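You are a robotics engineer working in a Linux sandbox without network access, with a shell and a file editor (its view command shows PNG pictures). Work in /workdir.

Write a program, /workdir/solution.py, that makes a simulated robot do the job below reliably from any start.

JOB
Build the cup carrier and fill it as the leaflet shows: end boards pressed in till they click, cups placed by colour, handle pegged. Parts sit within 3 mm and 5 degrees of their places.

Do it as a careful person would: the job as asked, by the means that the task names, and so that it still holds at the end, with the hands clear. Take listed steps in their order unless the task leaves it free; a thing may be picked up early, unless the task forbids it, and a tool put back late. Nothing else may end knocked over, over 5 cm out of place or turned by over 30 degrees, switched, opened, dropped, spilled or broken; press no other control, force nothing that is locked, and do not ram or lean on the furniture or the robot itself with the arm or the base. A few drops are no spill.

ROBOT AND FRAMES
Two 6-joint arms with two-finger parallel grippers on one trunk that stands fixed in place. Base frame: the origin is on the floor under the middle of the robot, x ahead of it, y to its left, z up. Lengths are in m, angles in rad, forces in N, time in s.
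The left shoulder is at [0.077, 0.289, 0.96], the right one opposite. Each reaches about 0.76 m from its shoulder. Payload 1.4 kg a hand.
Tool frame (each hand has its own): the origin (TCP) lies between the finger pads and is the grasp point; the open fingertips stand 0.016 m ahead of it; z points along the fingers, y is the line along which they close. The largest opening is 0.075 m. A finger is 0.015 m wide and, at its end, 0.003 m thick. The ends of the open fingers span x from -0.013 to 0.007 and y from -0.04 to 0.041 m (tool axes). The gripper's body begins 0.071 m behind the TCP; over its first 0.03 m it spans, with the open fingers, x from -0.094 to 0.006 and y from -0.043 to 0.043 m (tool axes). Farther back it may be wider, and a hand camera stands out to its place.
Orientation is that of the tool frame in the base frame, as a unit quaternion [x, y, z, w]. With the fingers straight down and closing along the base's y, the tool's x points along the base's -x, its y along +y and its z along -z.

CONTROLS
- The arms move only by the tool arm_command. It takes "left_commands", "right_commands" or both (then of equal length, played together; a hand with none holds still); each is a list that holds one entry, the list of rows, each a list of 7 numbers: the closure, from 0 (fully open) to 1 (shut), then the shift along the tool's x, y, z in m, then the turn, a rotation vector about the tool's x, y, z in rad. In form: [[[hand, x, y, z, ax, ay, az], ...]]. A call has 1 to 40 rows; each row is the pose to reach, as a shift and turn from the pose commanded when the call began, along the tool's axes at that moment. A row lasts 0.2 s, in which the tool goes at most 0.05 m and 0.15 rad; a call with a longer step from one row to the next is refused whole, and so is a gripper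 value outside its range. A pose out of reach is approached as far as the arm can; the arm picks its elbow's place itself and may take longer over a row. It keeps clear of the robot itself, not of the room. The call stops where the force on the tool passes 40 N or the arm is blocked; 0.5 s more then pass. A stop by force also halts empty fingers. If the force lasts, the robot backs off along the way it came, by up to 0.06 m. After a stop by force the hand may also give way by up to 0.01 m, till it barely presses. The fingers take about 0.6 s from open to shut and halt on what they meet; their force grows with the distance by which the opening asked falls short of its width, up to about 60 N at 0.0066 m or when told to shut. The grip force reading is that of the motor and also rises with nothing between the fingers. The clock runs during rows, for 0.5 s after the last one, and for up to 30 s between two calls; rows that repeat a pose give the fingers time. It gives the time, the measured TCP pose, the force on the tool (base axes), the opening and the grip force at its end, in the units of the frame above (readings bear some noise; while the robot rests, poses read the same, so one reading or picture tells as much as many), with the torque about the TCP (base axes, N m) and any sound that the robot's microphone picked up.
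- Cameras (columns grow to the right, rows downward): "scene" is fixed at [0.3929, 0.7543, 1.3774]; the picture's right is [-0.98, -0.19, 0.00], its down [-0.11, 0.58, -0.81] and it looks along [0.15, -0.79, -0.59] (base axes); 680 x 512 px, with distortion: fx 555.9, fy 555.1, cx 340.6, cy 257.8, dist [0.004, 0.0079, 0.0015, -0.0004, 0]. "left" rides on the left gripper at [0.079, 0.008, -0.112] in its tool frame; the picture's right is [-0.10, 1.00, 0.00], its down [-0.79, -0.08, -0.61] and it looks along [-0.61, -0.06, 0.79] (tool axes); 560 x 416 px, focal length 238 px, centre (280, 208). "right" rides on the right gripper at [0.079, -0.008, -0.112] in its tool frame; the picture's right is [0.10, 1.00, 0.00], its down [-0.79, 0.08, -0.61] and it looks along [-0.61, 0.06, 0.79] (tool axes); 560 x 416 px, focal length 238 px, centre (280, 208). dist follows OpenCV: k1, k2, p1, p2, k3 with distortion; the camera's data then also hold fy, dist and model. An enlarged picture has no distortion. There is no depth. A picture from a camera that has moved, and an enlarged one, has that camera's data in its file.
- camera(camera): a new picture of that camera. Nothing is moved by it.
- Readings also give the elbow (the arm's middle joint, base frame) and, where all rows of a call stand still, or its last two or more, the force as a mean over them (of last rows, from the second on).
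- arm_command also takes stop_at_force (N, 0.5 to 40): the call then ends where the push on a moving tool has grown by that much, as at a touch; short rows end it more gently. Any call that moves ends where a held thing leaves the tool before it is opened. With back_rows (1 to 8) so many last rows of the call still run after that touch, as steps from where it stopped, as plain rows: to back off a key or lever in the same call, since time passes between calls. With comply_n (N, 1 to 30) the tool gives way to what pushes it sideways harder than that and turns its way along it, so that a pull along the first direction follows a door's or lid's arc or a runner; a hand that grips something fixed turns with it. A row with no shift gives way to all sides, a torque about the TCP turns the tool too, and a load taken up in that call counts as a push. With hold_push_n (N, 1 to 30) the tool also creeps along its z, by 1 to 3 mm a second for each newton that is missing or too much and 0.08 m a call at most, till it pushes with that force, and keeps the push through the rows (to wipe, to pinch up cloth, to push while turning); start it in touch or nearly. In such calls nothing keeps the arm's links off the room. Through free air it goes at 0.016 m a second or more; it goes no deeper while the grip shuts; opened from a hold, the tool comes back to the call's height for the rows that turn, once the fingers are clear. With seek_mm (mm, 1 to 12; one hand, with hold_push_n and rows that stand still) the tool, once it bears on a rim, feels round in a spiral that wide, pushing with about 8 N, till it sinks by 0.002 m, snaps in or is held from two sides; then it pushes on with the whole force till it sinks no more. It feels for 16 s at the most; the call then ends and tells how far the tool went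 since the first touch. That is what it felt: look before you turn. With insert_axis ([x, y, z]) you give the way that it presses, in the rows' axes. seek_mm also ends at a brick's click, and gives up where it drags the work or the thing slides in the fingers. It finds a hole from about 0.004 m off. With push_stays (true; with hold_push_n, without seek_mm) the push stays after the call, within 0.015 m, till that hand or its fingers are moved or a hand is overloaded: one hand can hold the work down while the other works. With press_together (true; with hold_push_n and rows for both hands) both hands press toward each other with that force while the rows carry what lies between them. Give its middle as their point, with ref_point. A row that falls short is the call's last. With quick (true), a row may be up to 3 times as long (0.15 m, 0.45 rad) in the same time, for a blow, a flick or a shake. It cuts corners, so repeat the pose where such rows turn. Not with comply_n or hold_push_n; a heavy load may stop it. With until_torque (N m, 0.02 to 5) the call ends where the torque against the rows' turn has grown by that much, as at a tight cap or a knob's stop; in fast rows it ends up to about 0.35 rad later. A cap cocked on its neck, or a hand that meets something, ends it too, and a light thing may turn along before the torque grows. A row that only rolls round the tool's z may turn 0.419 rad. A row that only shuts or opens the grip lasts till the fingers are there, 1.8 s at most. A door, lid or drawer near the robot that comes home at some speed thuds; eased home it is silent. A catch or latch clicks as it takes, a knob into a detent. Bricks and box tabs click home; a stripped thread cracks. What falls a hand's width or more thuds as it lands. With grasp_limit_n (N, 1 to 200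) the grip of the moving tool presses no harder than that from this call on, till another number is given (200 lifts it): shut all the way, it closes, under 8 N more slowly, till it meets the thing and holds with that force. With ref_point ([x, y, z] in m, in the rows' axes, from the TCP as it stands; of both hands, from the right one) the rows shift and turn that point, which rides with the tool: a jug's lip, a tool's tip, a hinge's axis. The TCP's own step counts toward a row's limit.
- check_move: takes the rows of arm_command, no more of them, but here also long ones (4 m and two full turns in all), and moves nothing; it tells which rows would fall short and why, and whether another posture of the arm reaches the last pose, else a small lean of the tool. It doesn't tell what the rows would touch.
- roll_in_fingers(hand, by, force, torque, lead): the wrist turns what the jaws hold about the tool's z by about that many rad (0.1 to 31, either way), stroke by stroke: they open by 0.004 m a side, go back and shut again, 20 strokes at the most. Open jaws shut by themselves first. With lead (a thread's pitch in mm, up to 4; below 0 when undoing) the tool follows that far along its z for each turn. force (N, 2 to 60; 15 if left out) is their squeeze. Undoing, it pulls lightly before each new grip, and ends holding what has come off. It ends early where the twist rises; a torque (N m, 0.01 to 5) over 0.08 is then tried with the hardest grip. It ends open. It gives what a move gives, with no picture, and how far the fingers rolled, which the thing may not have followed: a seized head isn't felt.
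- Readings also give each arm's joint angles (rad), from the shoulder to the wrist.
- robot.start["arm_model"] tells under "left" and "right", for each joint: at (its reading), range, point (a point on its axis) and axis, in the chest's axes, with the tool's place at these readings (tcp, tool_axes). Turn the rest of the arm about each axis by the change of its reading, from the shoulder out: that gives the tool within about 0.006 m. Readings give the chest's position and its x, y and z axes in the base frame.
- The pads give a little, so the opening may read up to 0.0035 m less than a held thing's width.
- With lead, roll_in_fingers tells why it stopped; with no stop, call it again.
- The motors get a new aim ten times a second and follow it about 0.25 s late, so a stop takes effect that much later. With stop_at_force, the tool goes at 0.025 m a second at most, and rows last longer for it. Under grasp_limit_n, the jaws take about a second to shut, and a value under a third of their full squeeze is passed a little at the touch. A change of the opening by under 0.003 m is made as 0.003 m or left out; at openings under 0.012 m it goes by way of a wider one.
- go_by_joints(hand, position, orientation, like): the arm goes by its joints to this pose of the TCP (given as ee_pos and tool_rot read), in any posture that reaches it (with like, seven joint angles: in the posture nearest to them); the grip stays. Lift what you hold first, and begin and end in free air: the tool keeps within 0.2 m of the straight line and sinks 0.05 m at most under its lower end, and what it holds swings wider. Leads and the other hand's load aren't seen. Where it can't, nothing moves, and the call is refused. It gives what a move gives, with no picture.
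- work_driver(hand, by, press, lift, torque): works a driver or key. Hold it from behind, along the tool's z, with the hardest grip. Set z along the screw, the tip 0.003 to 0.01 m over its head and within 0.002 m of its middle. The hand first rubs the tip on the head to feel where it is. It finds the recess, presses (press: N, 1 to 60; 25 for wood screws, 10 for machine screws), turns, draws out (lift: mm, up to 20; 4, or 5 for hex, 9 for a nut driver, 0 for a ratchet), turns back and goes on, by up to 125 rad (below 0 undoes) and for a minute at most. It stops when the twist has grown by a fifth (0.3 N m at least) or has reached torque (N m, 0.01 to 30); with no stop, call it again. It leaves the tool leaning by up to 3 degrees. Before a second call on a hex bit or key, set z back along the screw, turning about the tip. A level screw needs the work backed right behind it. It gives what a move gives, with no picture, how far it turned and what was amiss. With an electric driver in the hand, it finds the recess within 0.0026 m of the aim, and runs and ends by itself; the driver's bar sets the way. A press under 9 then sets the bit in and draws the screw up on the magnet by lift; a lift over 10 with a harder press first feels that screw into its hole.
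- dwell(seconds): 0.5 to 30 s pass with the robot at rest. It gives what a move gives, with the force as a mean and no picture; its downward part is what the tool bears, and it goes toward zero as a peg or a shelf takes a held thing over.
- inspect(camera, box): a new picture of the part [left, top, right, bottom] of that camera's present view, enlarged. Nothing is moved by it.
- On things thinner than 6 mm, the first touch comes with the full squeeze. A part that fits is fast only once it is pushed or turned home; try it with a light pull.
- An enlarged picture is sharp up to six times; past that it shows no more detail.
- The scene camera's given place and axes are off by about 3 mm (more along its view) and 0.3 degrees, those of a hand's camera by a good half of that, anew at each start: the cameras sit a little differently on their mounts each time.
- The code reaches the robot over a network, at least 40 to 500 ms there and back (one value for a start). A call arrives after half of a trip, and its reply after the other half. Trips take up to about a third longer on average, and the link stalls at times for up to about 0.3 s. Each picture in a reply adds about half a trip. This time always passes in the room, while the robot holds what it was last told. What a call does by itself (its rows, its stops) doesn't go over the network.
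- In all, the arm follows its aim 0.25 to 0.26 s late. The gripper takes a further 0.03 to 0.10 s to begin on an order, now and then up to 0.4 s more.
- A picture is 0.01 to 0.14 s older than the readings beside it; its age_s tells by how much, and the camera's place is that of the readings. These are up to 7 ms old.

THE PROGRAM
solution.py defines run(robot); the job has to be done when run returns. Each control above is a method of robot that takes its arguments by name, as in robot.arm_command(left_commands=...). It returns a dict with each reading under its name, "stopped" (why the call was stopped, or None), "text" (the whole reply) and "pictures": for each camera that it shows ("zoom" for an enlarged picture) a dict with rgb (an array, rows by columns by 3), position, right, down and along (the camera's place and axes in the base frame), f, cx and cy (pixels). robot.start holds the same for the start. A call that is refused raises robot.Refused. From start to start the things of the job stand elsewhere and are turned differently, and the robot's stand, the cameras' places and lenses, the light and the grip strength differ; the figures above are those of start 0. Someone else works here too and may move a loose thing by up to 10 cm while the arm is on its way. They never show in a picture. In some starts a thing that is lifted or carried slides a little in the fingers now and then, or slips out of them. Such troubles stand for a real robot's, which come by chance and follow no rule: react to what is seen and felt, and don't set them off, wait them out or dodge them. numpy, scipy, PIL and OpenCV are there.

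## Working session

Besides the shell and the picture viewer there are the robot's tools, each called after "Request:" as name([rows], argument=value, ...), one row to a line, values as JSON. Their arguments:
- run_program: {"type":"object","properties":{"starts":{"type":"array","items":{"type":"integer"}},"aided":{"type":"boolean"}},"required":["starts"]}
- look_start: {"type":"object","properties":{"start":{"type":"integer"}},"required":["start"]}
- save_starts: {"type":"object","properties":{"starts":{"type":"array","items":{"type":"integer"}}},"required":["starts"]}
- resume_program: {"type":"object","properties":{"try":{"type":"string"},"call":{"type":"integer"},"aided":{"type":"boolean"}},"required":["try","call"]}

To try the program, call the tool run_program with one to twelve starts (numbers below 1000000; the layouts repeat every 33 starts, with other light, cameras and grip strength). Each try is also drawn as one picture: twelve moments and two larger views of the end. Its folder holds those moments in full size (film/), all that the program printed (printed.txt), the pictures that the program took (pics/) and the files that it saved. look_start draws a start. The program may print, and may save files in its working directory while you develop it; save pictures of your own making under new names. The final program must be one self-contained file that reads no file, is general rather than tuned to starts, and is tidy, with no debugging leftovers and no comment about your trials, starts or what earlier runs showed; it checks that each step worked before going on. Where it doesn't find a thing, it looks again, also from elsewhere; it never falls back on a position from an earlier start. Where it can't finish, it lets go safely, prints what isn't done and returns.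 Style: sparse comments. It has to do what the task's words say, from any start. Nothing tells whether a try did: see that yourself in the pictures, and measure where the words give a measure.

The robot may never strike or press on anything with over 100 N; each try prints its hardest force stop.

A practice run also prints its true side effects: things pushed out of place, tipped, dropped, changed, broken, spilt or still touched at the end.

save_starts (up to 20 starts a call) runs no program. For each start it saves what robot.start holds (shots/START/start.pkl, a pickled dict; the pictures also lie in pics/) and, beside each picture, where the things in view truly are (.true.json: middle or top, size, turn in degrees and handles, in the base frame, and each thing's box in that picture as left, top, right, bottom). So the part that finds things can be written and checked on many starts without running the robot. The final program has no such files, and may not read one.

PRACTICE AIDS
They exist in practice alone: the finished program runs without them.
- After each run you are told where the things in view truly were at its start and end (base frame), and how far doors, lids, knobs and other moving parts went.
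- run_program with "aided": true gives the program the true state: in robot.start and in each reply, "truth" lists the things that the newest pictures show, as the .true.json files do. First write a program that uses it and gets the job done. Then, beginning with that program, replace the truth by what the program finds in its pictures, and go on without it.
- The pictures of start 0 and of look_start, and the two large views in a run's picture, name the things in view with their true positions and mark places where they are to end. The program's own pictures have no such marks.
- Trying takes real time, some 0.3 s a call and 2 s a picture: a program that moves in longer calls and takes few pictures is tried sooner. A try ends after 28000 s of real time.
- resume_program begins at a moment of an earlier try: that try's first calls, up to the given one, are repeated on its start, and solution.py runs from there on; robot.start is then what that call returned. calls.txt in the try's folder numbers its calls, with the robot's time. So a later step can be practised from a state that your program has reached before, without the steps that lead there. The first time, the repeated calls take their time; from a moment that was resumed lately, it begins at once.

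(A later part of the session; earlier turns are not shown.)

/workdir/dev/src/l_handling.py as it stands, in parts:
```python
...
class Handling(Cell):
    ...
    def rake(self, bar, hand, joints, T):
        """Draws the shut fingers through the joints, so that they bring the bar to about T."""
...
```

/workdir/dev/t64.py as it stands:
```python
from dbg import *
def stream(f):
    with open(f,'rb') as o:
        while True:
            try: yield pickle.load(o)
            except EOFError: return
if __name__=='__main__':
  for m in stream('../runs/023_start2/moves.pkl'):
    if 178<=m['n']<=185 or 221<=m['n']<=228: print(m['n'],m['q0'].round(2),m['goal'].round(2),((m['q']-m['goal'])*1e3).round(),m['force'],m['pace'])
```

Request:
run_program(starts=[44,46,50,51,52,53,55,56,57,58,59,60], aided=true)

```text
start 44: the program ran to its end; ended at 1578 s after 911 calls; force stops 0; side effects: none; picture: runs/030_start44/film.png
truly, at the start (base frame, m): carrier base middle [0.517, -0.059, 0.737], turned 180.0 degrees; long slat middle [0.533, 0.206, 0.761], turned -29.0 degrees; long slat middle [0.515, 0.175, 0.761], turned -29.0 degrees; long slat middle [0.498, 0.143, 0.761], turned -29.0 degrees; cross slat middle [0.568, 0.269, 0.757], turned -119.0 degrees; cross slat middle [0.55, 0.238, 0.757], turned -119.0 degrees; tall tea cup middle [0.286, -0.206, 0.766], turned -104.0 degrees; tall tea cup middle [0.467, -0.351, 0.766], turned -34.0 degrees; tall tea cup middle [0.336, -0.304, 0.766], turned 147.0 degrees; tall tea cup middle [0.529, -0.202, 0.766], turned -158.0 degrees; tall tea cup middle [0.437, -0.193, 0.766], turned 138.0 degrees; tall tea cup middle [0.558, -0.312, 0.766], turned 140.0 degrees; handle bar middle [0.644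, -0.288, 0.738], turned -82.0 degrees; handle peg middle [0.45, -0.294, 0.737], turned 93.0 degrees; handle peg middle [0.562, -0.394, 0.737], turned -142.0 degrees; end board middle [0.602, 0.332, 0.805], turned -119.0 degrees
truly, at the end (base frame, m): carrier base middle [0.391, 0.003, 0.737], turned 105.0 degrees; long slat middle [0.391, 0.003, 0.761], turned -75.0 degrees; long slat middle [0.331, -0.012, 0.761], turned -75.0 degrees; long slat middle [0.451, 0.019, 0.761], turned -75.0 degrees; cross slat middle [0.399, -0.026, 0.765], turned -75.0 degrees; cross slat middle [0.383, 0.034, 0.765], turned -75.0 degrees; tall tea cup middle [0.437, -0.047, 0.78], turned -29.0 degrees; tall tea cup middle [0.346, 0.055, 0.78], turned 40.0 degrees; tall tea cup middle [0.362, -0.006, 0.78], turned -125.0 degrees; tall tea cup middle [0.422, 0.012, 0.78], turned 157.0 degrees; tall tea cup middle [0.377, -0.064, 0.78], turned 92.0 degrees; tall tea cup middle [0.406, 0.071, 0.78], turned -175.0 degrees; handle bar middle [0.392, 0.002, 0.857], turned 105.0 degrees; handle peg middle [0.364, 0.106, 0.866], turned -171.0 degrees; handle peg middle [0.418, -0.101, 0.866], turned -165.0 degrees; end board middle [0.367, 0.093, 0.806], turned -75.0 degrees
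the blue cup is not where it was
the carrier is built, filled and pegged

start 46: the program ran to its end; ended at 1521 s after 889 calls; force stops 0; side effects: none; picture: runs/030_start46/film.png
truly, at the start (base frame, m): carrier base middle [0.463, 0.048, 0.737], turned -35.0 degrees; long slat middle [0.476, 0.286, 0.761], turned -3.0 degrees; long slat middle [0.474, 0.25, 0.761], turned -3.0 degrees; long slat middle [0.472, 0.214, 0.761], turned -3.0 degrees; cross slat middle [0.48, 0.358, 0.757], turned -93.0 degrees; cross slat middle [0.478, 0.322, 0.757], turned -93.0 degrees; tall tea cup middle [0.411, -0.141, 0.766], turned -10.0 degrees; tall tea cup middle [0.461, -0.233, 0.766], turned 46.0 degrees; tall tea cup middle [0.364, -0.269, 0.766], turned 67.0 degrees; tall tea cup middle [0.557, -0.158, 0.766], turned -4.0 degrees; tall tea cup middle [0.49, -0.152, 0.766], turned 2.0 degrees; tall tea cup middle [0.663, -0.252, 0.766], turned -87.0 degrees; handle bar middle [0.66, 0.006, 0.738], turned -91.0 degrees; handle peg middle [0.538, -0.426, 0.737], turned 167.0 degrees; handle peg middle [0.624, -0.202, 0.737], turned -91.0 degrees; end board middle [0.485, 0.43, 0.805], turned -93.0 degrees
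truly, at the end (base frame, m): carrier base middle [0.407, 0.031, 0.737], turned -93.0 degrees; long slat middle [0.407, 0.031, 0.761], turned -94.0 degrees; long slat middle [0.345, 0.035, 0.761], turned -94.0 degrees; long slat middle [0.469, 0.028, 0.761], turned -94.0 degrees; cross slat middle [0.405, 0.0, 0.765], turned -94.0 degrees; cross slat middle [0.409, 0.062, 0.765], turned -93.0 degrees; tall tea cup middle [0.435, -0.032, 0.78], turned 92.0 degrees; tall tea cup middle [0.381, 0.095, 0.78], turned 102.0 degrees; tall tea cup middle [0.439, 0.029, 0.78], turned 108.0 degrees; tall tea cup middle [0.377, 0.034, 0.78], turned 51.0 degrees; tall tea cup middle [0.373, -0.028, 0.78], turned 88.0 degrees; tall tea cup middle [0.441, 0.091, 0.78], turned 28.0 degrees; handle bar middle [0.407, 0.03, 0.857], turned -93.0 degrees; handle peg middle [0.413, 0.137, 0.866], turned -59.0 degrees; handle peg middle [0.401, -0.076, 0.866], turned -169.0 degrees; end board middle [0.413, 0.124, 0.806], turned 87.0 degrees
the end board was missed
the white cup is not where it was
the peg is not where it was
the carrier is built, filled and pegged

start 50: the program ran to its end; ended at 1434 s after 846 calls; force stops 0; side effects: none; picture: runs/030_start50/film.png
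truly, at the start (base frame, m): carrier base middle [0.464, -0.009, 0.737], turned 162.0 degrees; long slat middle [0.398, 0.274, 0.761], turned -22.0 degrees; long slat middle [0.385, 0.241, 0.761], turned -22.0 degrees; long slat middle [0.372, 0.207, 0.761], turned -22.0 degrees; cross slat middle [0.424, 0.341, 0.757], turned -112.0 degrees; cross slat middle [0.411, 0.308, 0.757], turned -112.0 degrees; tall tea cup middle [0.346, -0.175, 0.766], turned 151.0 degrees; tall tea cup middle [0.375, -0.305, 0.766], turned -76.0 degrees; tall tea cup middle [0.267, -0.345, 0.766], turned 53.0 degrees; tall tea cup middle [0.626, -0.171, 0.766], turned -1.0 degrees; tall tea cup middle [0.462, -0.219, 0.766], turned 23.0 degrees; tall tea cup middle [0.561, -0.369, 0.766], turned -109.0 degrees; handle bar middle [0.656, -0.384, 0.738], turned -93.0 degrees; handle peg middle [0.356, -0.47, 0.737], turned 51.0 degrees; handle peg middle [0.453, -0.467, 0.737], turned 142.0 degrees; end board middle [0.451, 0.408, 0.805], turned -112.0 degrees
truly, at the end (base frame, m): carrier base middle [0.38, 0.002, 0.737], turned 103.0 degrees; long slat middle [0.38, 0.002, 0.761], turned -77.0 degrees; long slat middle [0.319, -0.011, 0.761], turned -77.0 degrees; long slat middle [0.44, 0.016, 0.761], turned -77.0 degrees; cross slat middle [0.387, -0.028, 0.765], turned -77.0 degrees; cross slat middle [0.373, 0.033, 0.765], turned -77.0 degrees; tall tea cup middle [0.423, -0.05, 0.78], turned -90.0 degrees; tall tea cup middle [0.337, 0.057, 0.78], turned -4.0 degrees; tall tea cup middle [0.35, -0.005, 0.78], turned -160.0 degrees; tall tea cup middle [0.412, 0.009, 0.78], turned 42.0 degrees; tall tea cup middle [0.363, -0.064, 0.78], turned 110.0 degrees; tall tea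 cup middle [0.397, 0.07, 0.78], turned 10.0 degrees; handle bar middle [0.38, 0.002, 0.857], turned 103.0 degrees; handle peg middle [0.403, -0.103, 0.866], turned -167.0 degrees; handle peg middle [0.357, 0.106, 0.866], turned 163.0 degrees; end board middle [0.36, 0.093, 0.806], turned 103.0 degrees
the carrier is built, filled and pegged

start 51: the program ran to its end; ended at 1729 s after 978 calls; force stops 0; side effects: none; picture: runs/030_start51/film.png
truly, at the start (base frame, m): carrier base middle [0.424, 0.07, 0.737], turned -71.0 degrees; long slat middle [0.376, 0.337, 0.761], turned 15.0 degrees; long slat middle [0.385, 0.303, 0.761], turned 15.0 degrees; long slat middle [0.395, 0.268, 0.761], turned 15.0 degrees; cross slat middle [0.357, 0.407, 0.757], turned -75.0 degrees; cross slat middle [0.367, 0.372, 0.757], turned -75.0 degrees; tall tea cup middle [0.302, -0.178, 0.766], turned -51.0 degrees; tall tea cup middle [0.399, -0.261, 0.766], turned 74.0 degrees; tall tea cup middle [0.299, -0.274, 0.766], turned -177.0 degrees; tall tea cup middle [0.535, -0.172, 0.766], turned 26.0 degrees; tall tea cup middle [0.45, -0.146, 0.766], turned 74.0 degrees; tall tea cup middle [0.546, -0.264, 0.766], turned 179.0 degrees; handle bar middle [0.599, -0.099, 0.738], turned 87.0 degrees; handle peg middle [0.337, -0.377, 0.737], turned 132.0 degrees; handle peg middle [0.533, -0.365, 0.737], turned 41.0 degrees; end board middle [0.339, 0.476, 0.805], turned -75.0 degrees
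truly, at the end (base frame, m): carrier base middle [0.49, 0.109, 0.737], turned -145.0 degrees; long slat middle [0.454, 0.159, 0.761], turned -145.0 degrees; long slat middle [0.49, 0.109, 0.761], turned -145.0 degrees; long slat middle [0.526, 0.058, 0.761], turned -145.0 degrees; cross slat middle [0.464, 0.09, 0.765], turned -145.0 degrees; cross slat middle [0.515, 0.127, 0.765], turned -145.0 degrees; tall tea cup middle [0.458, 0.048, 0.78], turned -44.0 degrees; tall tea cup middle [0.523, 0.17, 0.78], turned 58.0 degrees; tall tea cup middle [0.473, 0.135, 0.78], turned -127.0 degrees; tall tea cup middle [0.508, 0.084, 0.78], turned 60.0 degrees; tall tea cup middle [0.557, 0.119, 0.78], turned 71.0 degrees; tall tea cup middle [0.422, 0.099, 0.78], turned -131.0 degrees; handle bar middle [0.49, 0.109, 0.857], turned 35.0 degrees; handle peg middle [0.577, 0.172, 0.866], turned 108.0 degrees; handle peg middle [0.403, 0.048, 0.866], turned 156.0 degrees; end board middle [0.566, 0.163, 0.806], turned 35.0 degrees
the end board slid in the fingers
the blue cup slipped out of the right hand
the blue cup slipped out of the right hand
the carrier is built, filled and pegged

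start 52: the program ran to its end; ended at 1678 s after 994 calls; force stops 1, the hardest at 44 N; side effects: none; picture: runs/030_start52/film.png
truly, at the start (base frame, m): carrier base middle [0.494, 0.006, 0.737], turned 5.0 degrees; long slat middle [0.503, 0.303, 0.761], turned 19.0 degrees; long slat middle [0.515, 0.269, 0.761], turned 19.0 degrees; long slat middle [0.527, 0.236, 0.761], turned 19.0 degrees; cross slat middle [0.479, 0.371, 0.757], turned -71.0 degrees; cross slat middle [0.491, 0.337, 0.757], turned -71.0 degrees; tall tea cup middle [0.359, -0.134, 0.766], turned -131.0 degrees; tall tea cup middle [0.43, -0.258, 0.766], turned -174.0 degrees; tall tea cup middle [0.368, -0.326, 0.766], turned 177.0 degrees; tall tea cup middle [0.617, -0.127, 0.766], turned -111.0 degrees; tall tea cup middle [0.504, -0.187, 0.766], turned 82.0 degrees; tall tea cup middle [0.602, -0.295, 0.766], turned -168.0 degrees; handle bar middle [0.67, 0.045, 0.738], turned -78.0 degrees; handle peg middle [0.387, -0.397, 0.737], turned 80.0 degrees; handle peg middle [0.459, -0.442, 0.737], turned 74.0 degrees; end board middle [0.455, 0.439, 0.805], turned -71.0 degrees
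truly, at the end (base frame, m): carrier base middle [0.43, 0.032, 0.737], turned 64.0 degrees; long slat middle [0.374, 0.059, 0.761], turned 64.0 degrees; long slat middle [0.43, 0.032, 0.761], turned -116.0 degrees; long slat middle [0.486, 0.005, 0.761], turned -116.0 degrees; cross slat middle [0.417, 0.004, 0.765], turned -116.0 degrees; cross slat middle [0.443, 0.06, 0.765], turned -115.0 degrees; tall tea cup middle [0.432, -0.036, 0.78], turned -68.0 degrees; tall tea cup middle [0.43, 0.101, 0.78], turned -142.0 degrees; tall tea cup middle [0.404, 0.045, 0.78], turned -126.0 degrees; tall tea cup middle [0.457, 0.017, 0.78], turned -19.0 degrees; tall tea cup middle [0.376, -0.009, 0.78], turned 131.0 degrees; tall tea cup middle [0.485, 0.073, 0.78], turned -76.0 degrees; handle bar middle [0.431, 0.033, 0.857], turned 64.0 degrees; handle peg middle [0.383, -0.063, 0.866], turned 153.0 degrees; handle peg middle [0.478, 0.129, 0.866], turned 154.0 degrees; end board middle [0.39, -0.052, 0.806], turned -116.0 degrees
the blue cup is not where it was
the carrier is built, filled and pegged

start 53: the program ran to its end; ended at 1527 s after 906 calls; force stops 0; side effects: none; picture: runs/030_start53/film.png
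truly, at the start (base frame, m): carrier base middle [0.387, 0.017, 0.737], turned 140.0 degrees; long slat middle [0.549, 0.283, 0.761], turned -2.0 degrees; long slat middle [0.548, 0.247, 0.761], turned -2.0 degrees; long slat middle [0.547, 0.211, 0.761], turned -2.0 degrees; cross slat middle [0.552, 0.355, 0.757], turned -92.0 degrees; cross slat middle [0.55, 0.319, 0.757], turned -92.0 degrees; tall tea cup middle [0.308, -0.162, 0.766], turned 8.0 degrees; tall tea cup middle [0.475, -0.233, 0.766], turned -4.0 degrees; tall tea cup middle [0.361, -0.256, 0.766], turned -64.0 degrees; tall tea cup middle [0.593, -0.161, 0.766], turned 4.0 degrees; tall tea cup middle [0.486, -0.16, 0.766], turned 8.0 degrees; tall tea cup middle [0.615, -0.243, 0.766], turned 123.0 degrees; handle bar middle [0.604, 0.054, 0.738], turned -107.0 degrees; handle peg middle [0.441, -0.283, 0.737], turned -123.0 degrees; handle peg middle [0.326, -0.367, 0.737], turned -119.0 degrees; end board middle [0.554, 0.427, 0.805], turned -92.0 degrees
truly, at the end (base frame, m): carrier base middle [0.388, -0.001, 0.737], turned 82.0 degrees; long slat middle [0.388, -0.001, 0.761], turned -99.0 degrees; long slat middle [0.45, -0.01, 0.761], turned -98.0 degrees; long slat middle [0.327, 0.008, 0.761], turned -98.0 degrees; cross slat middle [0.383, -0.032, 0.765], turned -98.0 degrees; cross slat middle [0.393, 0.03, 0.765], turned -98.0 degrees; tall tea cup middle [0.41, -0.066, 0.78], turned 92.0 degrees; tall tea cup middle [0.367, 0.067, 0.78], turned 33.0 degrees; tall tea cup middle [0.358, 0.005, 0.78], turned -11.0 degrees; tall tea cup middle [0.419, -0.006, 0.78], turned 27.0 degrees; tall tea cup middle [0.349, -0.058, 0.78], turned 29.0 degrees; tall tea cup middle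 [0.428, 0.056, 0.78], turned -139.0 degrees; handle bar middle [0.388, 0.0, 0.857], turned -98.0 degrees; handle peg middle [0.404, 0.105, 0.866], turned -13.0 degrees; handle peg middle [0.372, -0.106, 0.866], turned -150.0 degrees; end board middle [0.375, -0.093, 0.806], turned -98.0 degrees
the green cup is not where it was
the peg is not where it was
the carrier is built, filled and pegged

start 55: the program ran to its end; ended at 1666 s after 965 calls; force stops 0; side effects: none; picture: runs/030_start55/film.png
truly, at the start (base frame, m): carrier base middle [0.44, 0.031, 0.737], turned -74.0 degrees; long slat middle [0.451, 0.301, 0.761], turned 13.0 degrees; long slat middle [0.459, 0.266, 0.761], turned 13.0 degrees; long slat middle [0.467, 0.231, 0.761], turned 13.0 degrees; cross slat middle [0.435, 0.371, 0.757], turned -77.0 degrees; cross slat middle [0.443, 0.336, 0.757], turned -77.0 degrees; tall tea cup middle [0.396, -0.233, 0.766], turned 111.0 degrees; tall tea cup middle [0.482, -0.24, 0.766], turned -21.0 degrees; tall tea cup middle [0.367, -0.346, 0.766], turned 45.0 degrees; tall tea cup middle [0.582, -0.207, 0.766], turned -29.0 degrees; tall tea cup middle [0.501, -0.143, 0.766], turned 2.0 degrees; tall tea cup middle [0.691, -0.256, 0.766], turned 115.0 degrees; handle bar middle [0.64, 0.063, 0.738], turned -96.0 degrees; handle peg middle [0.434, -0.425, 0.737], turned 62.0 degrees; handle peg middle [0.552, -0.383, 0.737], turned 178.0 degrees; end board middle [0.418, 0.441, 0.805], turned -77.0 degrees
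truly, at the end (base frame, m): carrier base middle [0.461, -0.121, 0.737], turned 124.0 degrees; long slat middle [0.512, -0.086, 0.761], turned 125.0 degrees; long slat middle [0.461, -0.121, 0.761], turned 125.0 degrees; long slat middle [0.41, -0.156, 0.761], turned 125.0 degrees; cross slat middle [0.444, -0.095, 0.765], turned 124.0 degrees; cross slat middle [0.479, -0.146, 0.765], turned 125.0 degrees; tall tea cup middle [0.4, -0.089, 0.78], turned 11.0 degrees; tall tea cup middle [0.523, -0.155, 0.78], turned -107.0 degrees; tall tea cup middle [0.488, -0.104, 0.78], turned -41.0 degrees; tall tea cup middle [0.436, -0.139, 0.78], turned -98.0 degrees; tall tea cup middle [0.453, -0.053, 0.78], turned -56.0 degrees; tall tea cup middle [0.472, -0.19, 0.78], turned 62.0 degrees; handle bar middle [0.462, -0.122, 0.857], turned -56.0 degrees; handle peg middle [0.402, -0.034, 0.866], turned 15.0 degrees; handle peg middle [0.523, -0.21, 0.866], turned 70.0 degrees; end board middle [0.514, -0.198, 0.806], turned 124.0 degrees
the carrier is built, filled and pegged

start 56: the program ran to its end; ended at 1611 s after 798 calls; force stops 0; side effects: none; picture: runs/030_start56/film.png
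truly, at the start (base frame, m): carrier base middle [0.476, 0.038, 0.737], turned -2.0 degrees; long slat middle [0.459, 0.317, 0.761], turned 5.0 degrees; long slat middle [0.462, 0.281, 0.761], turned 5.0 degrees; long slat middle [0.465, 0.245, 0.761], turned 5.0 degrees; cross slat middle [0.453, 0.389, 0.757], turned -85.0 degrees; cross slat middle [0.456, 0.353, 0.757], turned -85.0 degrees; tall tea cup middle [0.343, -0.149, 0.766], turned 138.0 degrees; tall tea cup middle [0.458, -0.24, 0.766], turned 8.0 degrees; tall tea cup middle [0.35, -0.23, 0.766], turned 92.0 degrees; tall tea cup middle [0.543, -0.182, 0.766], turned -129.0 degrees; tall tea cup middle [0.449, -0.147, 0.766], turned 91.0 degrees; tall tea cup middle [0.607, -0.309, 0.766], turned 172.0 degrees; handle bar middle [0.624, -0.057, 0.738], turned 88.0 degrees; handle peg middle [0.328, -0.433, 0.737], turned 101.0 degrees; handle peg middle [0.579, -0.422, 0.737], turned 81.0 degrees; end board middle [0.447, 0.461, 0.805], turned -85.0 degrees
truly, at the end (base frame, m): carrier base middle [0.385, 0.017, 0.737], turned -92.0 degrees; long slat middle [0.447, 0.015, 0.761], turned -92.0 degrees; long slat middle [0.323, 0.019, 0.761], turned -92.0 degrees; long slat middle [0.385, 0.018, 0.761], turned -92.0 degrees; cross slat middle [0.384, -0.014, 0.765], turned -92.0 degrees; cross slat middle [0.386, 0.048, 0.765], turned -92.0 degrees; tall tea cup middle [0.355, 0.081, 0.78], turned 135.0 degrees; tall tea cup middle [0.414, -0.044, 0.78], turned 82.0 degrees; tall tea cup middle [0.355, 0.019, 0.78], turned 149.0 degrees; tall tea cup middle [0.417, 0.017, 0.78], turned -102.0 degrees; tall tea cup middle [0.352, -0.042, 0.78], turned 178.0 degrees; tall tea cup middle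 [0.418, 0.079, 0.78], turned -65.0 degrees; handle bar middle [0.385, 0.016, 0.857], turned 88.0 degrees; handle peg middle [0.382, -0.092, 0.866], turned 170.0 degrees; handle peg middle [0.389, 0.123, 0.866], turned 20.0 degrees; end board middle [0.382, -0.076, 0.806], turned -91.0 degrees
the carrier is built, filled and pegged

start 57: the program ran to its end; ended at 1447 s after 900 calls; force stops 0; side effects: none; picture: runs/030_start57/film.png
truly, at the start (base frame, m): carrier base middle [0.547, 0.041, 0.737], turned 105.0 degrees; long slat middle [0.446, 0.297, 0.761], turned 17.0 degrees; long slat middle [0.457, 0.262, 0.761], turned 17.0 degrees; long slat middle [0.467, 0.228, 0.761], turned 17.0 degrees; cross slat middle [0.425, 0.366, 0.757], turned -73.0 degrees; cross slat middle [0.436, 0.331, 0.757], turned -73.0 degrees; tall tea cup middle [0.348, -0.139, 0.766], turned 178.0 degrees; tall tea cup middle [0.463, -0.325, 0.766], turned 41.0 degrees; tall tea cup middle [0.366, -0.334, 0.766], turned -26.0 degrees; tall tea cup middle [0.557, -0.181, 0.766], turned -84.0 degrees; tall tea cup middle [0.424, -0.229, 0.766], turned -82.0 degrees; tall tea cup middle [0.636, -0.175, 0.766], turned 11.0 degrees; handle bar middle [0.692, -0.188, 0.738], turned -88.0 degrees; handle peg middle [0.383, -0.482, 0.737], turned 141.0 degrees; handle peg middle [0.586, -0.404, 0.761], turned -126.0 degrees; end board middle [0.404, 0.435, 0.805], turned -73.0 degrees
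truly, at the end (base frame, m): carrier base middle [0.416, 0.019, 0.737], turned 76.0 degrees; long slat middle [0.356, 0.034, 0.761], turned -104.0 degrees; long slat middle [0.476, 0.004, 0.761], turned -104.0 degrees; long slat middle [0.416, 0.019, 0.761], turned -104.0 degrees; cross slat middle [0.408, -0.011, 0.765], turned -104.0 degrees; cross slat middle [0.423, 0.05, 0.765], turned -104.0 degrees; tall tea cup middle [0.431, -0.047, 0.78], turned -122.0 degrees; tall tea cup middle [0.403, 0.087, 0.78], turned 86.0 degrees; tall tea cup middle [0.386, 0.028, 0.78], turned 35.0 degrees; tall tea cup middle [0.448, 0.012, 0.78], turned -70.0 degrees; tall tea cup middle [0.371, -0.033, 0.78], turned -21.0 degrees; tall tea cup middle [0.461, 0.072, 0.78], turned 102.0 degrees; handle bar middle [0.416, 0.02, 0.857], turned -104.0 degrees; handle peg middle [0.442, 0.123, 0.866], turned 135.0 degrees; handle peg middle [0.391, -0.084, 0.866], turned -30.0 degrees; end board middle [0.439, 0.11, 0.806], turned -104.0 degrees
the carrier is built, filled and pegged

start 58: the program ran to its end; ended at 1797 s after 830 calls; force stops 0; side effects: none; picture: runs/030_start58/film.png
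truly, at the start (base frame, m): carrier base middle [0.48, 0.007, 0.737], turned 3.0 degrees; long slat middle [0.46, 0.287, 0.761], turned -21.0 degrees; long slat middle [0.447, 0.254, 0.761], turned -21.0 degrees; long slat middle [0.434, 0.22, 0.761], turned -21.0 degrees; cross slat middle [0.485, 0.355, 0.757], turned -111.0 degrees; cross slat middle [0.473, 0.321, 0.757], turned -111.0 degrees; tall tea cup middle [0.308, -0.144, 0.766], turned -65.0 degrees; tall tea cup middle [0.449, -0.279, 0.766], turned -175.0 degrees; tall tea cup middle [0.358, -0.271, 0.766], turned 109.0 degrees; tall tea cup middle [0.57, -0.152, 0.766], turned 0.0 degrees; tall tea cup middle [0.411, -0.144, 0.766], turned -34.0 degrees; tall tea cup middle [0.541, -0.218, 0.766], turned 6.0 degrees; handle bar middle [0.634, -0.19, 0.738], turned 88.0 degrees; handle peg middle [0.392, -0.469, 0.737], turned 65.0 degrees; handle peg middle [0.568, -0.38, 0.737], turned 177.0 degrees; end board middle [0.511, 0.422, 0.805], turned -111.0 degrees
truly, at the end (base frame, m): carrier base middle [0.386, 0.053, 0.737], turned -86.0 degrees; long slat middle [0.386, 0.053, 0.761], turned -87.0 degrees; long slat middle [0.324, 0.048, 0.761], turned -87.0 degrees; long slat middle [0.448, 0.057, 0.761], turned -87.0 degrees; cross slat middle [0.388, 0.022, 0.765], turned -86.0 degrees; cross slat middle [0.385, 0.084, 0.765], turned -86.0 degrees; tall tea cup middle [0.351, 0.112, 0.78], turned -124.0 degrees; tall tea cup middle [0.42, -0.006, 0.78], turned -111.0 degrees; tall tea cup middle [0.356, 0.052, 0.78], turned 177.0 degrees; tall tea cup middle [0.418, 0.054, 0.78], turned 31.0 degrees; tall tea cup middle [0.36, -0.011, 0.78], turned 44.0 degrees; tall tea cup middle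 [0.413, 0.117, 0.78], turned 101.0 degrees; handle bar middle [0.386, 0.053, 0.857], turned 93.0 degrees; handle peg middle [0.393, -0.053, 0.866], turned 174.0 degrees; handle peg middle [0.38, 0.16, 0.866], turned 155.0 degrees; end board middle [0.38, 0.145, 0.806], turned 94.0 degrees
the white cup slipped out of the right hand
the white cup slipped out of the right hand
the white cup is not where it was
the carrier is built, filled and pegged

start 59: the program ran to its end; ended at 1312 s after 727 calls; force stops 0; side effects: none; picture: runs/030_start59/film.png
truly, at the start (base frame, m): carrier base middle [0.469, -0.042, 0.737], turned 152.0 degrees; long slat middle [0.553, 0.232, 0.761], turned 16.0 degrees; long slat middle [0.563, 0.197, 0.761], turned 16.0 degrees; long slat middle [0.572, 0.163, 0.761], turned 16.0 degrees; cross slat middle [0.533, 0.301, 0.757], turned -74.0 degrees; cross slat middle [0.543, 0.266, 0.757], turned -74.0 degrees; tall tea cup middle [0.395, -0.247, 0.766], turned -171.0 degrees; tall tea cup middle [0.489, -0.292, 0.766], turned -3.0 degrees; tall tea cup middle [0.371, -0.326, 0.766], turned 6.0 degrees; tall tea cup middle [0.582, -0.219, 0.766], turned 44.0 degrees; tall tea cup middle [0.477, -0.216, 0.766], turned -149.0 degrees; tall tea cup middle [0.572, -0.38, 0.766], turned -140.0 degrees; handle bar middle [0.653, -0.338, 0.738], turned 88.0 degrees; handle peg middle [0.469, -0.424, 0.737], turned 108.0 degrees; handle peg middle [0.573, -0.312, 0.737], turned -85.0 degrees; end board middle [0.513, 0.37, 0.805], turned -74.0 degrees
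truly, at the end (base frame, m): carrier base middle [0.412, -0.001, 0.737], turned 78.0 degrees; long slat middle [0.473, -0.014, 0.761], turned -102.0 degrees; long slat middle [0.351, 0.012, 0.761], turned -102.0 degrees; long slat middle [0.412, -0.001, 0.761], turned -102.0 degrees; cross slat middle [0.405, -0.031, 0.765], turned -102.0 degrees; cross slat middle [0.418, 0.029, 0.765], turned -102.0 degrees; tall tea cup middle [0.429, -0.067, 0.78], turned -155.0 degrees; tall tea cup middle [0.395, 0.066, 0.78], turned 44.0 degrees; tall tea cup middle [0.382, 0.005, 0.78], turned 69.0 degrees; tall tea cup middle [0.443, -0.008, 0.78], turned 77.0 degrees; tall tea cup middle [0.369, -0.055, 0.78], turned -132.0 degrees; tall tea cup middle [0.455, 0.052, 0.78], turned -20.0 degrees; handle bar middle [0.616, -0.343, 0.738], turned 97.0 degrees; handle peg middle [0.469, -0.424, 0.737], turned 108.0 degrees; handle peg middle [0.573, -0.312, 0.737], turned -85.0 degrees; end board middle [0.431, 0.09, 0.806], turned -102.0 degrees
giving up: the handle bar is out of reach
not put in: handle bar, peg, peg

start 60: the program ran to its end; ended at 1432 s after 884 calls; force stops 0; side effects: none; picture: runs/030_start60/film.png
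truly, at the start (base frame, m): carrier base middle [0.542, 0.004, 0.737], turned 13.0 degrees; long slat middle [0.542, 0.259, 0.761], turned 30.0 degrees; long slat middle [0.56, 0.228, 0.761], turned 30.0 degrees; long slat middle [0.578, 0.197, 0.761], turned 30.0 degrees; cross slat middle [0.506, 0.321, 0.757], turned -60.0 degrees; cross slat middle [0.524, 0.29, 0.757], turned -60.0 degrees; tall tea cup middle [0.38, -0.149, 0.766], turned -3.0 degrees; tall tea cup middle [0.483, -0.349, 0.766], turned 21.0 degrees; tall tea cup middle [0.368, -0.396, 0.766], turned -178.0 degrees; tall tea cup middle [0.567, -0.161, 0.766], turned 30.0 degrees; tall tea cup middle [0.362, -0.237, 0.766], turned 36.0 degrees; tall tea cup middle [0.557, -0.308, 0.766], turned 93.0 degrees; handle bar middle [0.738, -0.389, 0.738], turned -151.0 degrees; handle peg middle [0.454, -0.435, 0.761], turned 0.0 degrees; handle peg middle [0.562, -0.481, 0.737], turned -165.0 degrees; end board middle [0.469, 0.383, 0.805], turned -60.0 degrees
truly, at the end (base frame, m): carrier base middle [0.449, 0.003, 0.737], turned -120.0 degrees; long slat middle [0.503, -0.028, 0.761], turned -120.0 degrees; long slat middle [0.395, 0.034, 0.761], turned -120.0 degrees; long slat middle [0.449, 0.003, 0.761], turned -120.0 degrees; cross slat middle [0.433, -0.024, 0.765], turned -120.0 degrees; cross slat middle [0.464, 0.03, 0.765], turned -120.0 degrees; tall tea cup middle [0.447, -0.067, 0.78], turned 102.0 degrees; tall tea cup middle [0.455, 0.073, 0.78], turned 50.0 degrees; tall tea cup middle [0.424, 0.019, 0.78], turned -118.0 degrees; tall tea cup middle [0.477, -0.013, 0.78], turned 30.0 degrees; tall tea cup middle [0.393, -0.034, 0.78], turned 141.0 degrees; tall tea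 cup middle [0.507, 0.042, 0.78], turned -172.0 degrees; handle bar middle [0.45, 0.003, 0.857], turned -120.0 degrees; handle peg middle [0.397, -0.09, 0.866], turned 75.0 degrees; handle peg middle [0.503, 0.096, 0.866], turned 148.0 degrees; end board middle [0.495, 0.084, 0.806], turned -120.0 degrees
the handle bar is not where it was
the carrier is built, filled and pegged
```

```bash
cd /workdir/dev
python t74.py 030; cat t76.py | head -30; grep -n "rake\|UPSET\|again\|drag\|SALV" ../runs/030_start59/log.txt | grep -v "     again" | cut -c1-220 | tail
```

```text
030_start44 g1.7/1.1 g0.9/0.4 w1.8/1.2 w1.3/0.3 b0.5/0.9 b0.9/0.6 bar1.7/0.9 peg0.9/0.4 peg1.0/1.0t1
030_start46 g0.9/0.9 g1.2/1.1 w1.0/0.7 w1.3/1.6 b1.1/0.7 b0.7/0.7 bar1.1/1.0 peg1.0/1.1t1 peg0.5/0.5t1
030_start50 g1.6/0.9 g1.3/1.6 w0.6/0.9 w1.8/1.7 b1.0/1.9 b0.6/1.0 bar0.3/1.7 peg0.9/1.8t1 peg0.8/1.3t2
030_start51 g0.8/0.9 g0.6/1.0 w1.5/1.1 w0.5/0.1 b1.5/1.0 b1.1/0.6 bar0.3/0.2 peg1.2/0.6t1 peg1.3/0.6
030_start52 g1.6/1.6 g1.2/0.8 w2.0/0.9 w1.9/1.5 b1.7/1.1 b1.5/0.9 bar1.4/1.4 peg1.7/1.3t2 peg1.8/1.1
030_start53 g0.8/0.7 g2.3/2.0 w1.6/1.2 w0.6/0.2 b0.4/0.5 b0.2/0.3 bar1.0/0.7 peg0.4/0.5t1 peg1.2/1.0t1
030_start55 g1.9/0.9 g1.3/1.3 w1.4/0.9 w0.7/0.3 b1.4/0.8 b1.5/1.7 bar1.4/1.4 peg1.9/1.7t1 peg1.6/1.4t1
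030_start56 g1.4/1.3 g1.9/1.5 w1.3/1.8 w1.3/1.6 b1.8/1.4 b0.9/1.2 bar1.1/1.7 peg2.2/1.6 peg1.2/1.7t1
030_start57 g1.5/1.0 g2.0/2.0 w1.2/1.3 w2.0/1.4 b0.4/0.2 b0.2/0.8 bar0.8/0.3 peg0.0/0.5t1 peg1.3/0.3
030_start58 g0.5/0.5 g1.6/1.6 w1.5/1.2 w1.3/0.7 b0.6/0.4 b0.3/0.8 bar0.3/1.0 peg1.1/1.2t1 peg1.2/1.0t1
030_start59 g1.1/1.6 g0.6/0.3 w0.7/0.9 w1.0/0.9 b0.4/0.8 b1.2/0.8
030_start60 g2.2/1.0 g2.4/1.6 w2.1/1.4 w1.4/0.5 b2.3/1.4 b0.7/1.5 bar1.2/0.8 peg1.4/0.8 peg1.0/0.6t1
from t64 import *
def trace(r,a,b):
    prev=None
    for e in stream(f'{r}/truth.pkl'):
        if not a<=e['n']<=b: continue
        T={(t['name'],tuple(t['centre'])):t for tr in e['truth'] for t in tr}.values()
        S=[t for t in T if t['name'] in('tall tea cup','carrier base','handle bar') and t['centre'][2]<.9]
        if prev is None: prev=[dict(t) for t in S];continue
        out=''
        for t in S:
            c=[p for p in prev if p['name']==t['name']];p=min(c,key=lambda p:norm(np.subtract(p['centre'],t['centre'])),default=None)
            if p is None or norm(np.subtract(p['centre'],t['centre']))>.02: prev.append(dict(t));continue
            d=np.subtract(t['centre'],p['centre'])*1e3
            if abs(d).max()>.5 or t['tilt']!=p['tilt']: out+=f" {t['name'][-3:]}{prev.index(p)}{d.round().astype(int).tolist()}".replace(', ',',')+(f"t{t['tilt']}" if t['tilt'] else '')
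            p.update(t)
        if out: print(e['n'],out)
trace(f'../runs/{sys.argv[1]}',int(sys.argv[2]),int(sys.argv[3]))
467:617 1114s dragged [-0.1 -1.2  1.9  0.1  0.  -0.1] [ 1.1 -0.1  1.9]
529:683 1225s rake inf None
530:683 1225s drag 2.7 1.9 (array([420.2,  -3.5, 730. ,   0. ,   0. ,  77.6]), array([420. ,   0. , 730. ,  -0. ,   0. ,  77.6]), 'end board', 'left')
537:693 1251s dragged [-0.3 -3.3  1.3  0.1 -0.1 -0.1] [ 3.6 -4.1  4.3]
538:694 1252s dragged [-0.2 -3.   1.6  0.3 -0.2 -0.2] [ 0.2 -1.8  0.9]
547:705 1270s rake inf None
548:705 1270s drag 2.7 1.9 (array([421. ,  -4.1, 730. ,  -0. ,  -0. ,  77.6]), array([420. ,   0. , 730. ,   0. ,   0. ,  77.6]), 'end board', 'left')
554:715 1287s dragged [-1.  -3.3  1.5  0.1 -0.2  0. ] [ 3.8 -1.9  3.7]
555:716 1288s dragged [-1.1 -2.9  1.5  0.3 -0.3 -0.1] [ 2.7 -4.2  3.5]
563:725 1300s rake inf None
```

```bash
cd /workdir/dev; sed -n 500,570p ../runs/030_start59/log.txt | cut -c1-200
```

```text
654 1183s travel right [0, 2, 0]
655 1187s watch 5.8 625 [ 0.0432 -0.2743 -0.1136]
655 1187s travel left [0, 1, 0]
658 1194s look [2.9, 3.9] [0.8, 0.84] 12 [ 1.1  0.2  0.3  0.1 -0.  -0.3] [ 0.3  1.2  0.4  0.3  0.3 -0.3] [1.23, 1.23] 0.82 [0.82, 0.83]
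658 1194s      seen [ 1.6  0.8  0.   0.2  0.1 -0. ] [ 2.1  2.  -0.3] [0. 0. 0. 0. 0. 0.]
661 1200s at [ 0.   2.7 -1.4 -0.3 -0.1 -0.3]
662 1202s shut 0.0484 [ 1.6  1.   0.2 -0.1  0.2 -0.1]
664 1202s look [2.5, 3.9] [0.79, 0.84] 11 [ 0.3 -0.6  0.5  0.1  0.2  0. ] [ 0.3 -0.4 -0.1  0.1  0.1 -0.2] [1.2, 1.2] 0.79 [0.81, 0.7]
664 1202s      seen [1.6 0.9 0.2 0.2 0.  0.1] [-0.5  0.4  1.9] [-2.4 -0.1 -0.7 -0.2 -0.3  0.1]
665 1205s      again [ 0.9  1.  -0.8  0.1 -0.   0.2] [ 0.3  2.9 -0.8]
666 1206s      again [ 0.9  0.4 -0.9  0.1 -0.1  0. ] [-0.2  0.4 -0.1]
667 1207s      again [-3.1  0.7 -0.7 -0.1  0.5  0.2] [-0.1  0.6 -1.6]
668 1208s      again [-2.7 -0.4 -1.5 -0.1  0.5  0.1] [-1.  -1.1 -1.3]
669 1210s      again [-1.6  0.8 -0.5  0.1  0.3  0.1] [ 0.9  0.8 -0.8]
670 1211s      again [-1.7 -0.6 -1.6 -0.1  0.3  0.1] [-0.5 -0.5 -0.2]
671 1212s      again [-1.9 -0.3 -0.  -0.   0.5  0.1] [-0.7 -2.1 -1.5]
672 1213s      again [-0.4  1.1  0.3  0.1  0.   0.2] [ 2.5  2.4 -1.6]
674 1213s look [2.6, 3.9] [0.79, 0.83] 11 [-1.  -0.4 -0.9  0.1  0.1  0.1] [ 0.3 -0.7  0.3  0.   0.1 -0.2] [1.2, 1.2] 0.78 [0.8, 0.7]
674 1213s      seen [-0.  -0.   1.6 -0.1  0.1 -0.1] [ 2.5  2.4 -1.6] [-2.4 -0.1 -0.8 -0.1 -0.3  0. ]
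679 1219s look [2.8, 3.9] [0.81, 0.84] 11 [-0.6 -0.1  0.4 -0.  -0.2 -0.1] [ 0.4 -0.4  0.3  0.1 -0.1  0.1] [1.24, 1.24] 0.83 [0.83, 0.83]
679 1219s      seen [ 0.1  0.4  0.1  0.2  0.1 -0. ] [-0.9  0.1 -1.4] [0. 0. 0. 0. 0. 0.]
679 1219s SITS green cup 0.00046323609352414753
679 1219s watch 2.9 790 [ 0.1537 -0.3277 -0.0766]
679 1219s travel left [0, 1, 0]
680 1223s watch 1.4 1540 [ 0.1942  0.0766 -0.1375]
680 1223s travel right [0, 1, 0]
683 1225s look [2.4, 1.8] [0.84, 0.82] 10 [-1.1  1.5 -0.9 -0.3 -0.3  0.3] [ 1.6  0.3 -0.7 -0.1 -0.1  0.1] [1.25, 1.25] 0.85 [0.82, 0.88]
683 1225s review [('long slat', 0.3), ('long slat', 0.8), ('long slat', 0.3), ('cross slat', 0.6), ('cross slat', 0.5), ('end board', 0.6), ('end board', 0.5), ('green cup', 1.8), ('green cup', 0.6), 
683 1225s checkpoint
683 1225s rake inf None
683 1225s drag 2.7 1.9 (array([420.2,  -3.5, 730. ,   0. ,   0. ,  77.6]), array([420. ,   0. , 730. ,  -0. ,   0. ,  77.6]), 'end board', 'left')
683 1225s travel right [0, 1, 0]
685 1235s travel left [0, 2, 1]
688 1243s look [1.4] [0.81] 5 [ 0.  -0.4  1.2 -0.3  0.1  0.1] [1.22, 1.22] 0.83 [0.83]
690 1245s look [1.5] [0.8] 5 [ 0.2 -1.2  0.4 -0.1  0.   0.1] [1.21, 1.22] 0.84 [0.84]
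691 1248s at [ 0.2 -1.1 -0.6 -0.2  0.3  0.2]
692 1250s shut 0.0074 [ 0.3  0.2  0.1 -0.4  0.2  0.2]
693 1251s dragged [-0.3 -3.3  1.3  0.1 -0.1 -0.1] [ 3.6 -4.1  4.3]
694 1252s dragged [-0.2 -3.   1.6  0.3 -0.2 -0.2] [ 0.2 -1.8  0.9]
699 1258s look [1.8] [0.79] 8 [-0.7 -0.6 -2.2  0.  -0.3 -0. ] [1.22, 1.21] 0.87 [0.87]
699 1258s watch 1.4 1107 [ 0.1262 -0.1626 -0.1419]
699 1258s travel left [1, 2, 1]
702 1265s watch 1.8 1280 [ 0.1574  0.136  -0.1386]
702 1265s travel right [0, 1, 0]
705 1270s look [1.5, 1.8] [0.81, 0.82] 9 [ 2.   0.9  2.1 -0.2  0.4 -0. ] [-0.9  0.1  0.2  0.1 -0.  -0. ] [1.19, 1.25] 0.86 [0.86, 0.86]
705 1270s review [('long slat', 0.7), ('long slat', 0.9), ('long slat', 0.6), ('cross slat', 0.4), ('cross slat', 0.1), ('end board', 0.6), ('end board', 0.8), ('green cup', 1.6), ('green cup', 0.5), 
705 1270s checkpoint
705 1270s rake inf None
705 1270s drag 2.7 1.9 (array([421. ,  -4.1, 730. ,  -0. ,  -0. ,  77.6]), array([420. ,   0. , 730. ,   0. ,   0. ,  77.6]), 'end board', 'left')
706 1273s travel left [1, 2, 1]
710 1280s look [1.4] [0.8] 5 [-0.5  0.1  0.3 -0.2 -0.   0. ] [1.22, 1.22] 0.83 [0.83]
712 1281s look [1.5] [0.81] 5 [ 0.2 -0.3 -0.1  0.   0.   0. ] [1.24, 1.24] 0.86 [0.86]
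713 1284s at [ 0.2 -0.1 -1.7 -0.  -0.   0.2]
714 1286s shut 0.0074 [ 0.2  0.2 -1.4 -0.2 -0.1  0.2]
715 1287s dragged [-1.  -3.3  1.5  0.1 -0.2  0. ] [ 3.8 -1.9  3.7]
716 1288s dragged [-1.1 -2.9  1.5  0.3 -0.3 -0.1] [ 2.7 -4.2  3.5]
721 1294s look [1.8] [0.79] 8 [-0.5 -0.2 -1.6  0.1 -0.3 -0. ] [1.23, 1.22] 0.87 [0.87]
721 1294s watch 1.5 873 [ 0.1169 -0.1721 -0.1386]
721 1294s travel left [1, 2, 0]
723 1300s watch 1.1 2295 [ 0.1552  0.1356 -0.1412]
725 1300s look [1.7, 1.8] [0.81, 0.82] 7 [-0.8 -0.8  0.1  0.2  0.3  0.1] [ 0.4  1.4 -0.2 -0.2 -0.  -0.2] [1.23, 1.24] 0.84 [0.83, 0.86]
725 1300s review [('long slat', 0.9), ('long slat', 0.7), ('long slat', 0.4), ('cross slat', 0.4), ('cross slat', 0.3), ('end board', 0.5), ('end board', 0.7), ('green cup', 1.6), ('green cup', 0.3), 
725 1300s checkpoint
725 1300s rake inf None
725 1300s travel left [0, 1, 0]
726 1307s travel right [0, 1, 0]
727 1312s end 1677 187
```

View /workdir/runs/030_start59/film.png

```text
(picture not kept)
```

```bash
cd /workdir/dev; grep -n "rake\|UPSET\|SALV\|handover\|combed\|Stopp\|reply" ../runs/030_start*/log.txt | grep -v "heard" | cut -c13-230 | head -60
```

```text
start44/log.txt:314:412 717s UPSET the blue cup is not where it was
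start44/log.txt:544:683 1175s rake 16.3 (array([ 638.9, -293.2,  738. ,   -0. ,   -0. ,   97.7]), array([ 607.5, -310.3,  738. ,   -0. ,   -0. ,  -40.3]), 'right', array([ 0.177 ,  1.2232,  0.8457,  0.5073,  1.4426, -0
start46/log.txt:213:297 502s UPSET the end board was missed
start46/log.txt:280:383 691s UPSET the white cup is not where it was
start46/log.txt:518:661 1099s rake 18.2 (array([657.2,  -9.3, 738. ,  -0. ,  -0. ,  87.6]), array([624.3,   4.9, 738. ,  -0. ,  -0. ,  45.6]), 'right', array([ 0.2556,  1.2729,  0.8487,  0.231 ,  1.3034, -0.2165]))
start46/log.txt:619:789 1335s UPSET the peg is not where it was
start50/log.txt:456:590 991s rake 17.3 (array([ 660.2, -390.2,  738. ,   -0. ,   -0. ,   86.7]), array([ 626.1, -401.1,  738. ,    0. ,   -0. ,  -51.3]), 'right', array([0.022 , 1.2618, 0.8267, 0.4072, 1.5752, 0.0093])
start51/log.txt:211:290 486s UPSET the end board slid in the fingers
start51/log.txt:286:386 677s    reply right stopped in row 6 (right hand): the held thing left the tool; the commanded pose is now the measured one
start51/log.txt:287:386 677s UPSET the blue cup slipped out of the right hand
start51/log.txt:296:400 703s    reply right stopped in row 8 (right hand): the held thing left the tool; the commanded pose is now the measured one
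start51/log.txt:297:400 703s UPSET the blue cup slipped out of the right hand
start51/log.txt:306:411 731s combed 0.81 [ 452.4 -160.9  748.4   -7.1  105.4  -99.9]
start51/log.txt:312:417 746s combed 0.74 [ 452.  -161.2  751.1    4.9  101.6  -90.7]
start51/log.txt:313:417 746s SALVAGE blue cup 2 right [  7.   0.  22.  -0. -90.  -0.] 0.008016542281327274 2.797016885403008
start51/log.txt:320:428 778s handover 6.3 [  -1.3    0.    72.7   -0.  -168.    -0. ] [ 0.2622 -0.3753  2.4947 -0.1513  1.1339  1.282 ] [ 0.9272 -0.1061  2.4448 -0.7629  1.6034  0.357 ]
start51/log.txt:542:707 1245s rake 14.2 (array([597.8, -86.2, 738. ,  -0. ,  -0. ,  88.5]), array([564.7, -72.5, 738. ,  -0. ,  -0. ,  46.5]), 'right', array([ 0.1216,  1.233 ,  0.8305,  0.7265,  1.1875, -0.769 ]))
start52/log.txt:212:298 509s UPSET the blue cup is not where it was
start52/log.txt:466:612 1070s rake 21.7 (array([680.1,  25.1, 738. ,  -0. ,  -0. ,  99.9]), array([667.7,  21.2, 738. ,   0. ,  -0. , -65.1]), 'left', array([ 0.1448,  1.3239,  0.8346,  0.481 ,  0.987 , -1.5572]))
start52/log.txt:471:622 1102s rake 18.8 (array([671. ,  28.9, 738. ,   0. ,  -0. , 104.9]), array([658.9,  23.9, 738. ,   0. ,   0. , -60.1]), 'left', array([ 0.1587,  1.2627,  0.9083,  0.5373,  1.0427, -1.6002]))
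start52/log.txt:620:808 1397s    reply right stops so far: 1, the hardest at 44 N | stopped in row 4 (right hand): the force on the tool passed its limit at 44 N (the readings are from after the stop); the commanded po
start52/log.txt:621:809 1398s    reply right stops so far: 1, the hardest at 44 N
start52/log.txt:622:810 1401s    reply right stops so far: 1, the hardest at 44 N
start52/log.txt:624:811 1402s    reply right stops so far: 1, the hardest at 44 N
start52/log.txt:626:812 1403s    reply right stops so far: 1, the hardest at 44 N
start52/log.txt:628:813 1404s    reply right stops so far: 1, the hardest at 44 N
start52/log.txt:632:816 1406s    reply right stops so far: 1, the hardest at 44 N
start52/log.txt:634:817 1408s    reply right stops so far: 1, the hardest at 44 N
start52/log.txt:636:818 1408s    reply right stops so far: 1, the hardest at 44 N
start52/log.txt:638:819 1410s    reply right stops so far: 1, the hardest at 44 N
start52/log.txt:642:822 1411s    reply right stops so far: 1, the hardest at 44 N
start52/log.txt:644:823 1413s    reply right stops so far: 1, the hardest at 44 N
start52/log.txt:645:824 1416s    reply right stops so far: 1, the hardest at 44 N
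start52/log.txt:648:827 1418s    reply right stops so far: 1, the hardest at 44 N
start52/log.txt:650:828 1419s    reply right stops so far: 1, the hardest at 44 N
start52/log.txt:652:829 1420s    reply right stops so far: 1, the hardest at 44 N
start52/log.txt:654:830 1421s    reply right stops so far: 1, the hardest at 44 N
start52/log.txt:655:831 1423s    reply right stops so far: 1, the hardest at 44 N
start52/log.txt:656:832 1425s    reply right stops so far: 1, the hardest at 44 N
start52/log.txt:660:835 1429s    reply right stops so far: 1, the hardest at 44 N
start52/log.txt:661:836 1430s    reply right stops so far: 1, the hardest at 44 N
start52/log.txt:662:837 1432s    reply right stops so far: 1, the hardest at 44 N
start52/log.txt:664:838 1434s    reply right stops so far: 1, the hardest at 44 N
start52/log.txt:668:841 1436s    reply right stops so far: 1, the hardest at 44 N
start52/log.txt:669:842 1438s    reply right stops so far: 1, the hardest at 44 N
start52/log.txt:670:843 1440s    reply right stops so far: 1, the hardest at 44 N
start52/log.txt:673:846 1442s    reply right stops so far: 1, the hardest at 44 N
start52/log.txt:675:847 1442s    reply right stops so far: 1, the hardest at 44 N
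start52/log.txt:676:848 1444s    reply right stops so far: 1, the hardest at 44 N
start52/log.txt:677:849 1446s    reply right stops so far: 1, the hardest at 44 N
start52/log.txt:681:852 1448s    reply right stops so far: 1, the hardest at 44 N
start52/log.txt:682:853 1450s    reply right stops so far: 1, the hardest at 44 N
start52/log.txt:684:854 1452s    reply right stops so far: 1, the hardest at 44 N
start52/log.txt:688:857 1455s    reply right stops so far: 1, the hardest at 44 N
start52/log.txt:689:858 1457s    reply right stops so far: 1, the hardest at 44 N
start52/log.txt:690:859 1458s    reply right stops so far: 1, the hardest at 44 N
start52/log.txt:693:862 1460s    reply right stops so far: 1, the hardest at 44 N
start52/log.txt:695:863 1461s    reply right stops so far: 1, the hardest at 44 N
start52/log.txt:697:864 1462s    reply right stops so far: 1, the hardest at 44 N
start52/log.txt:699:865 1463s    reply right stops so far: 1, the hardest at 44 N
```

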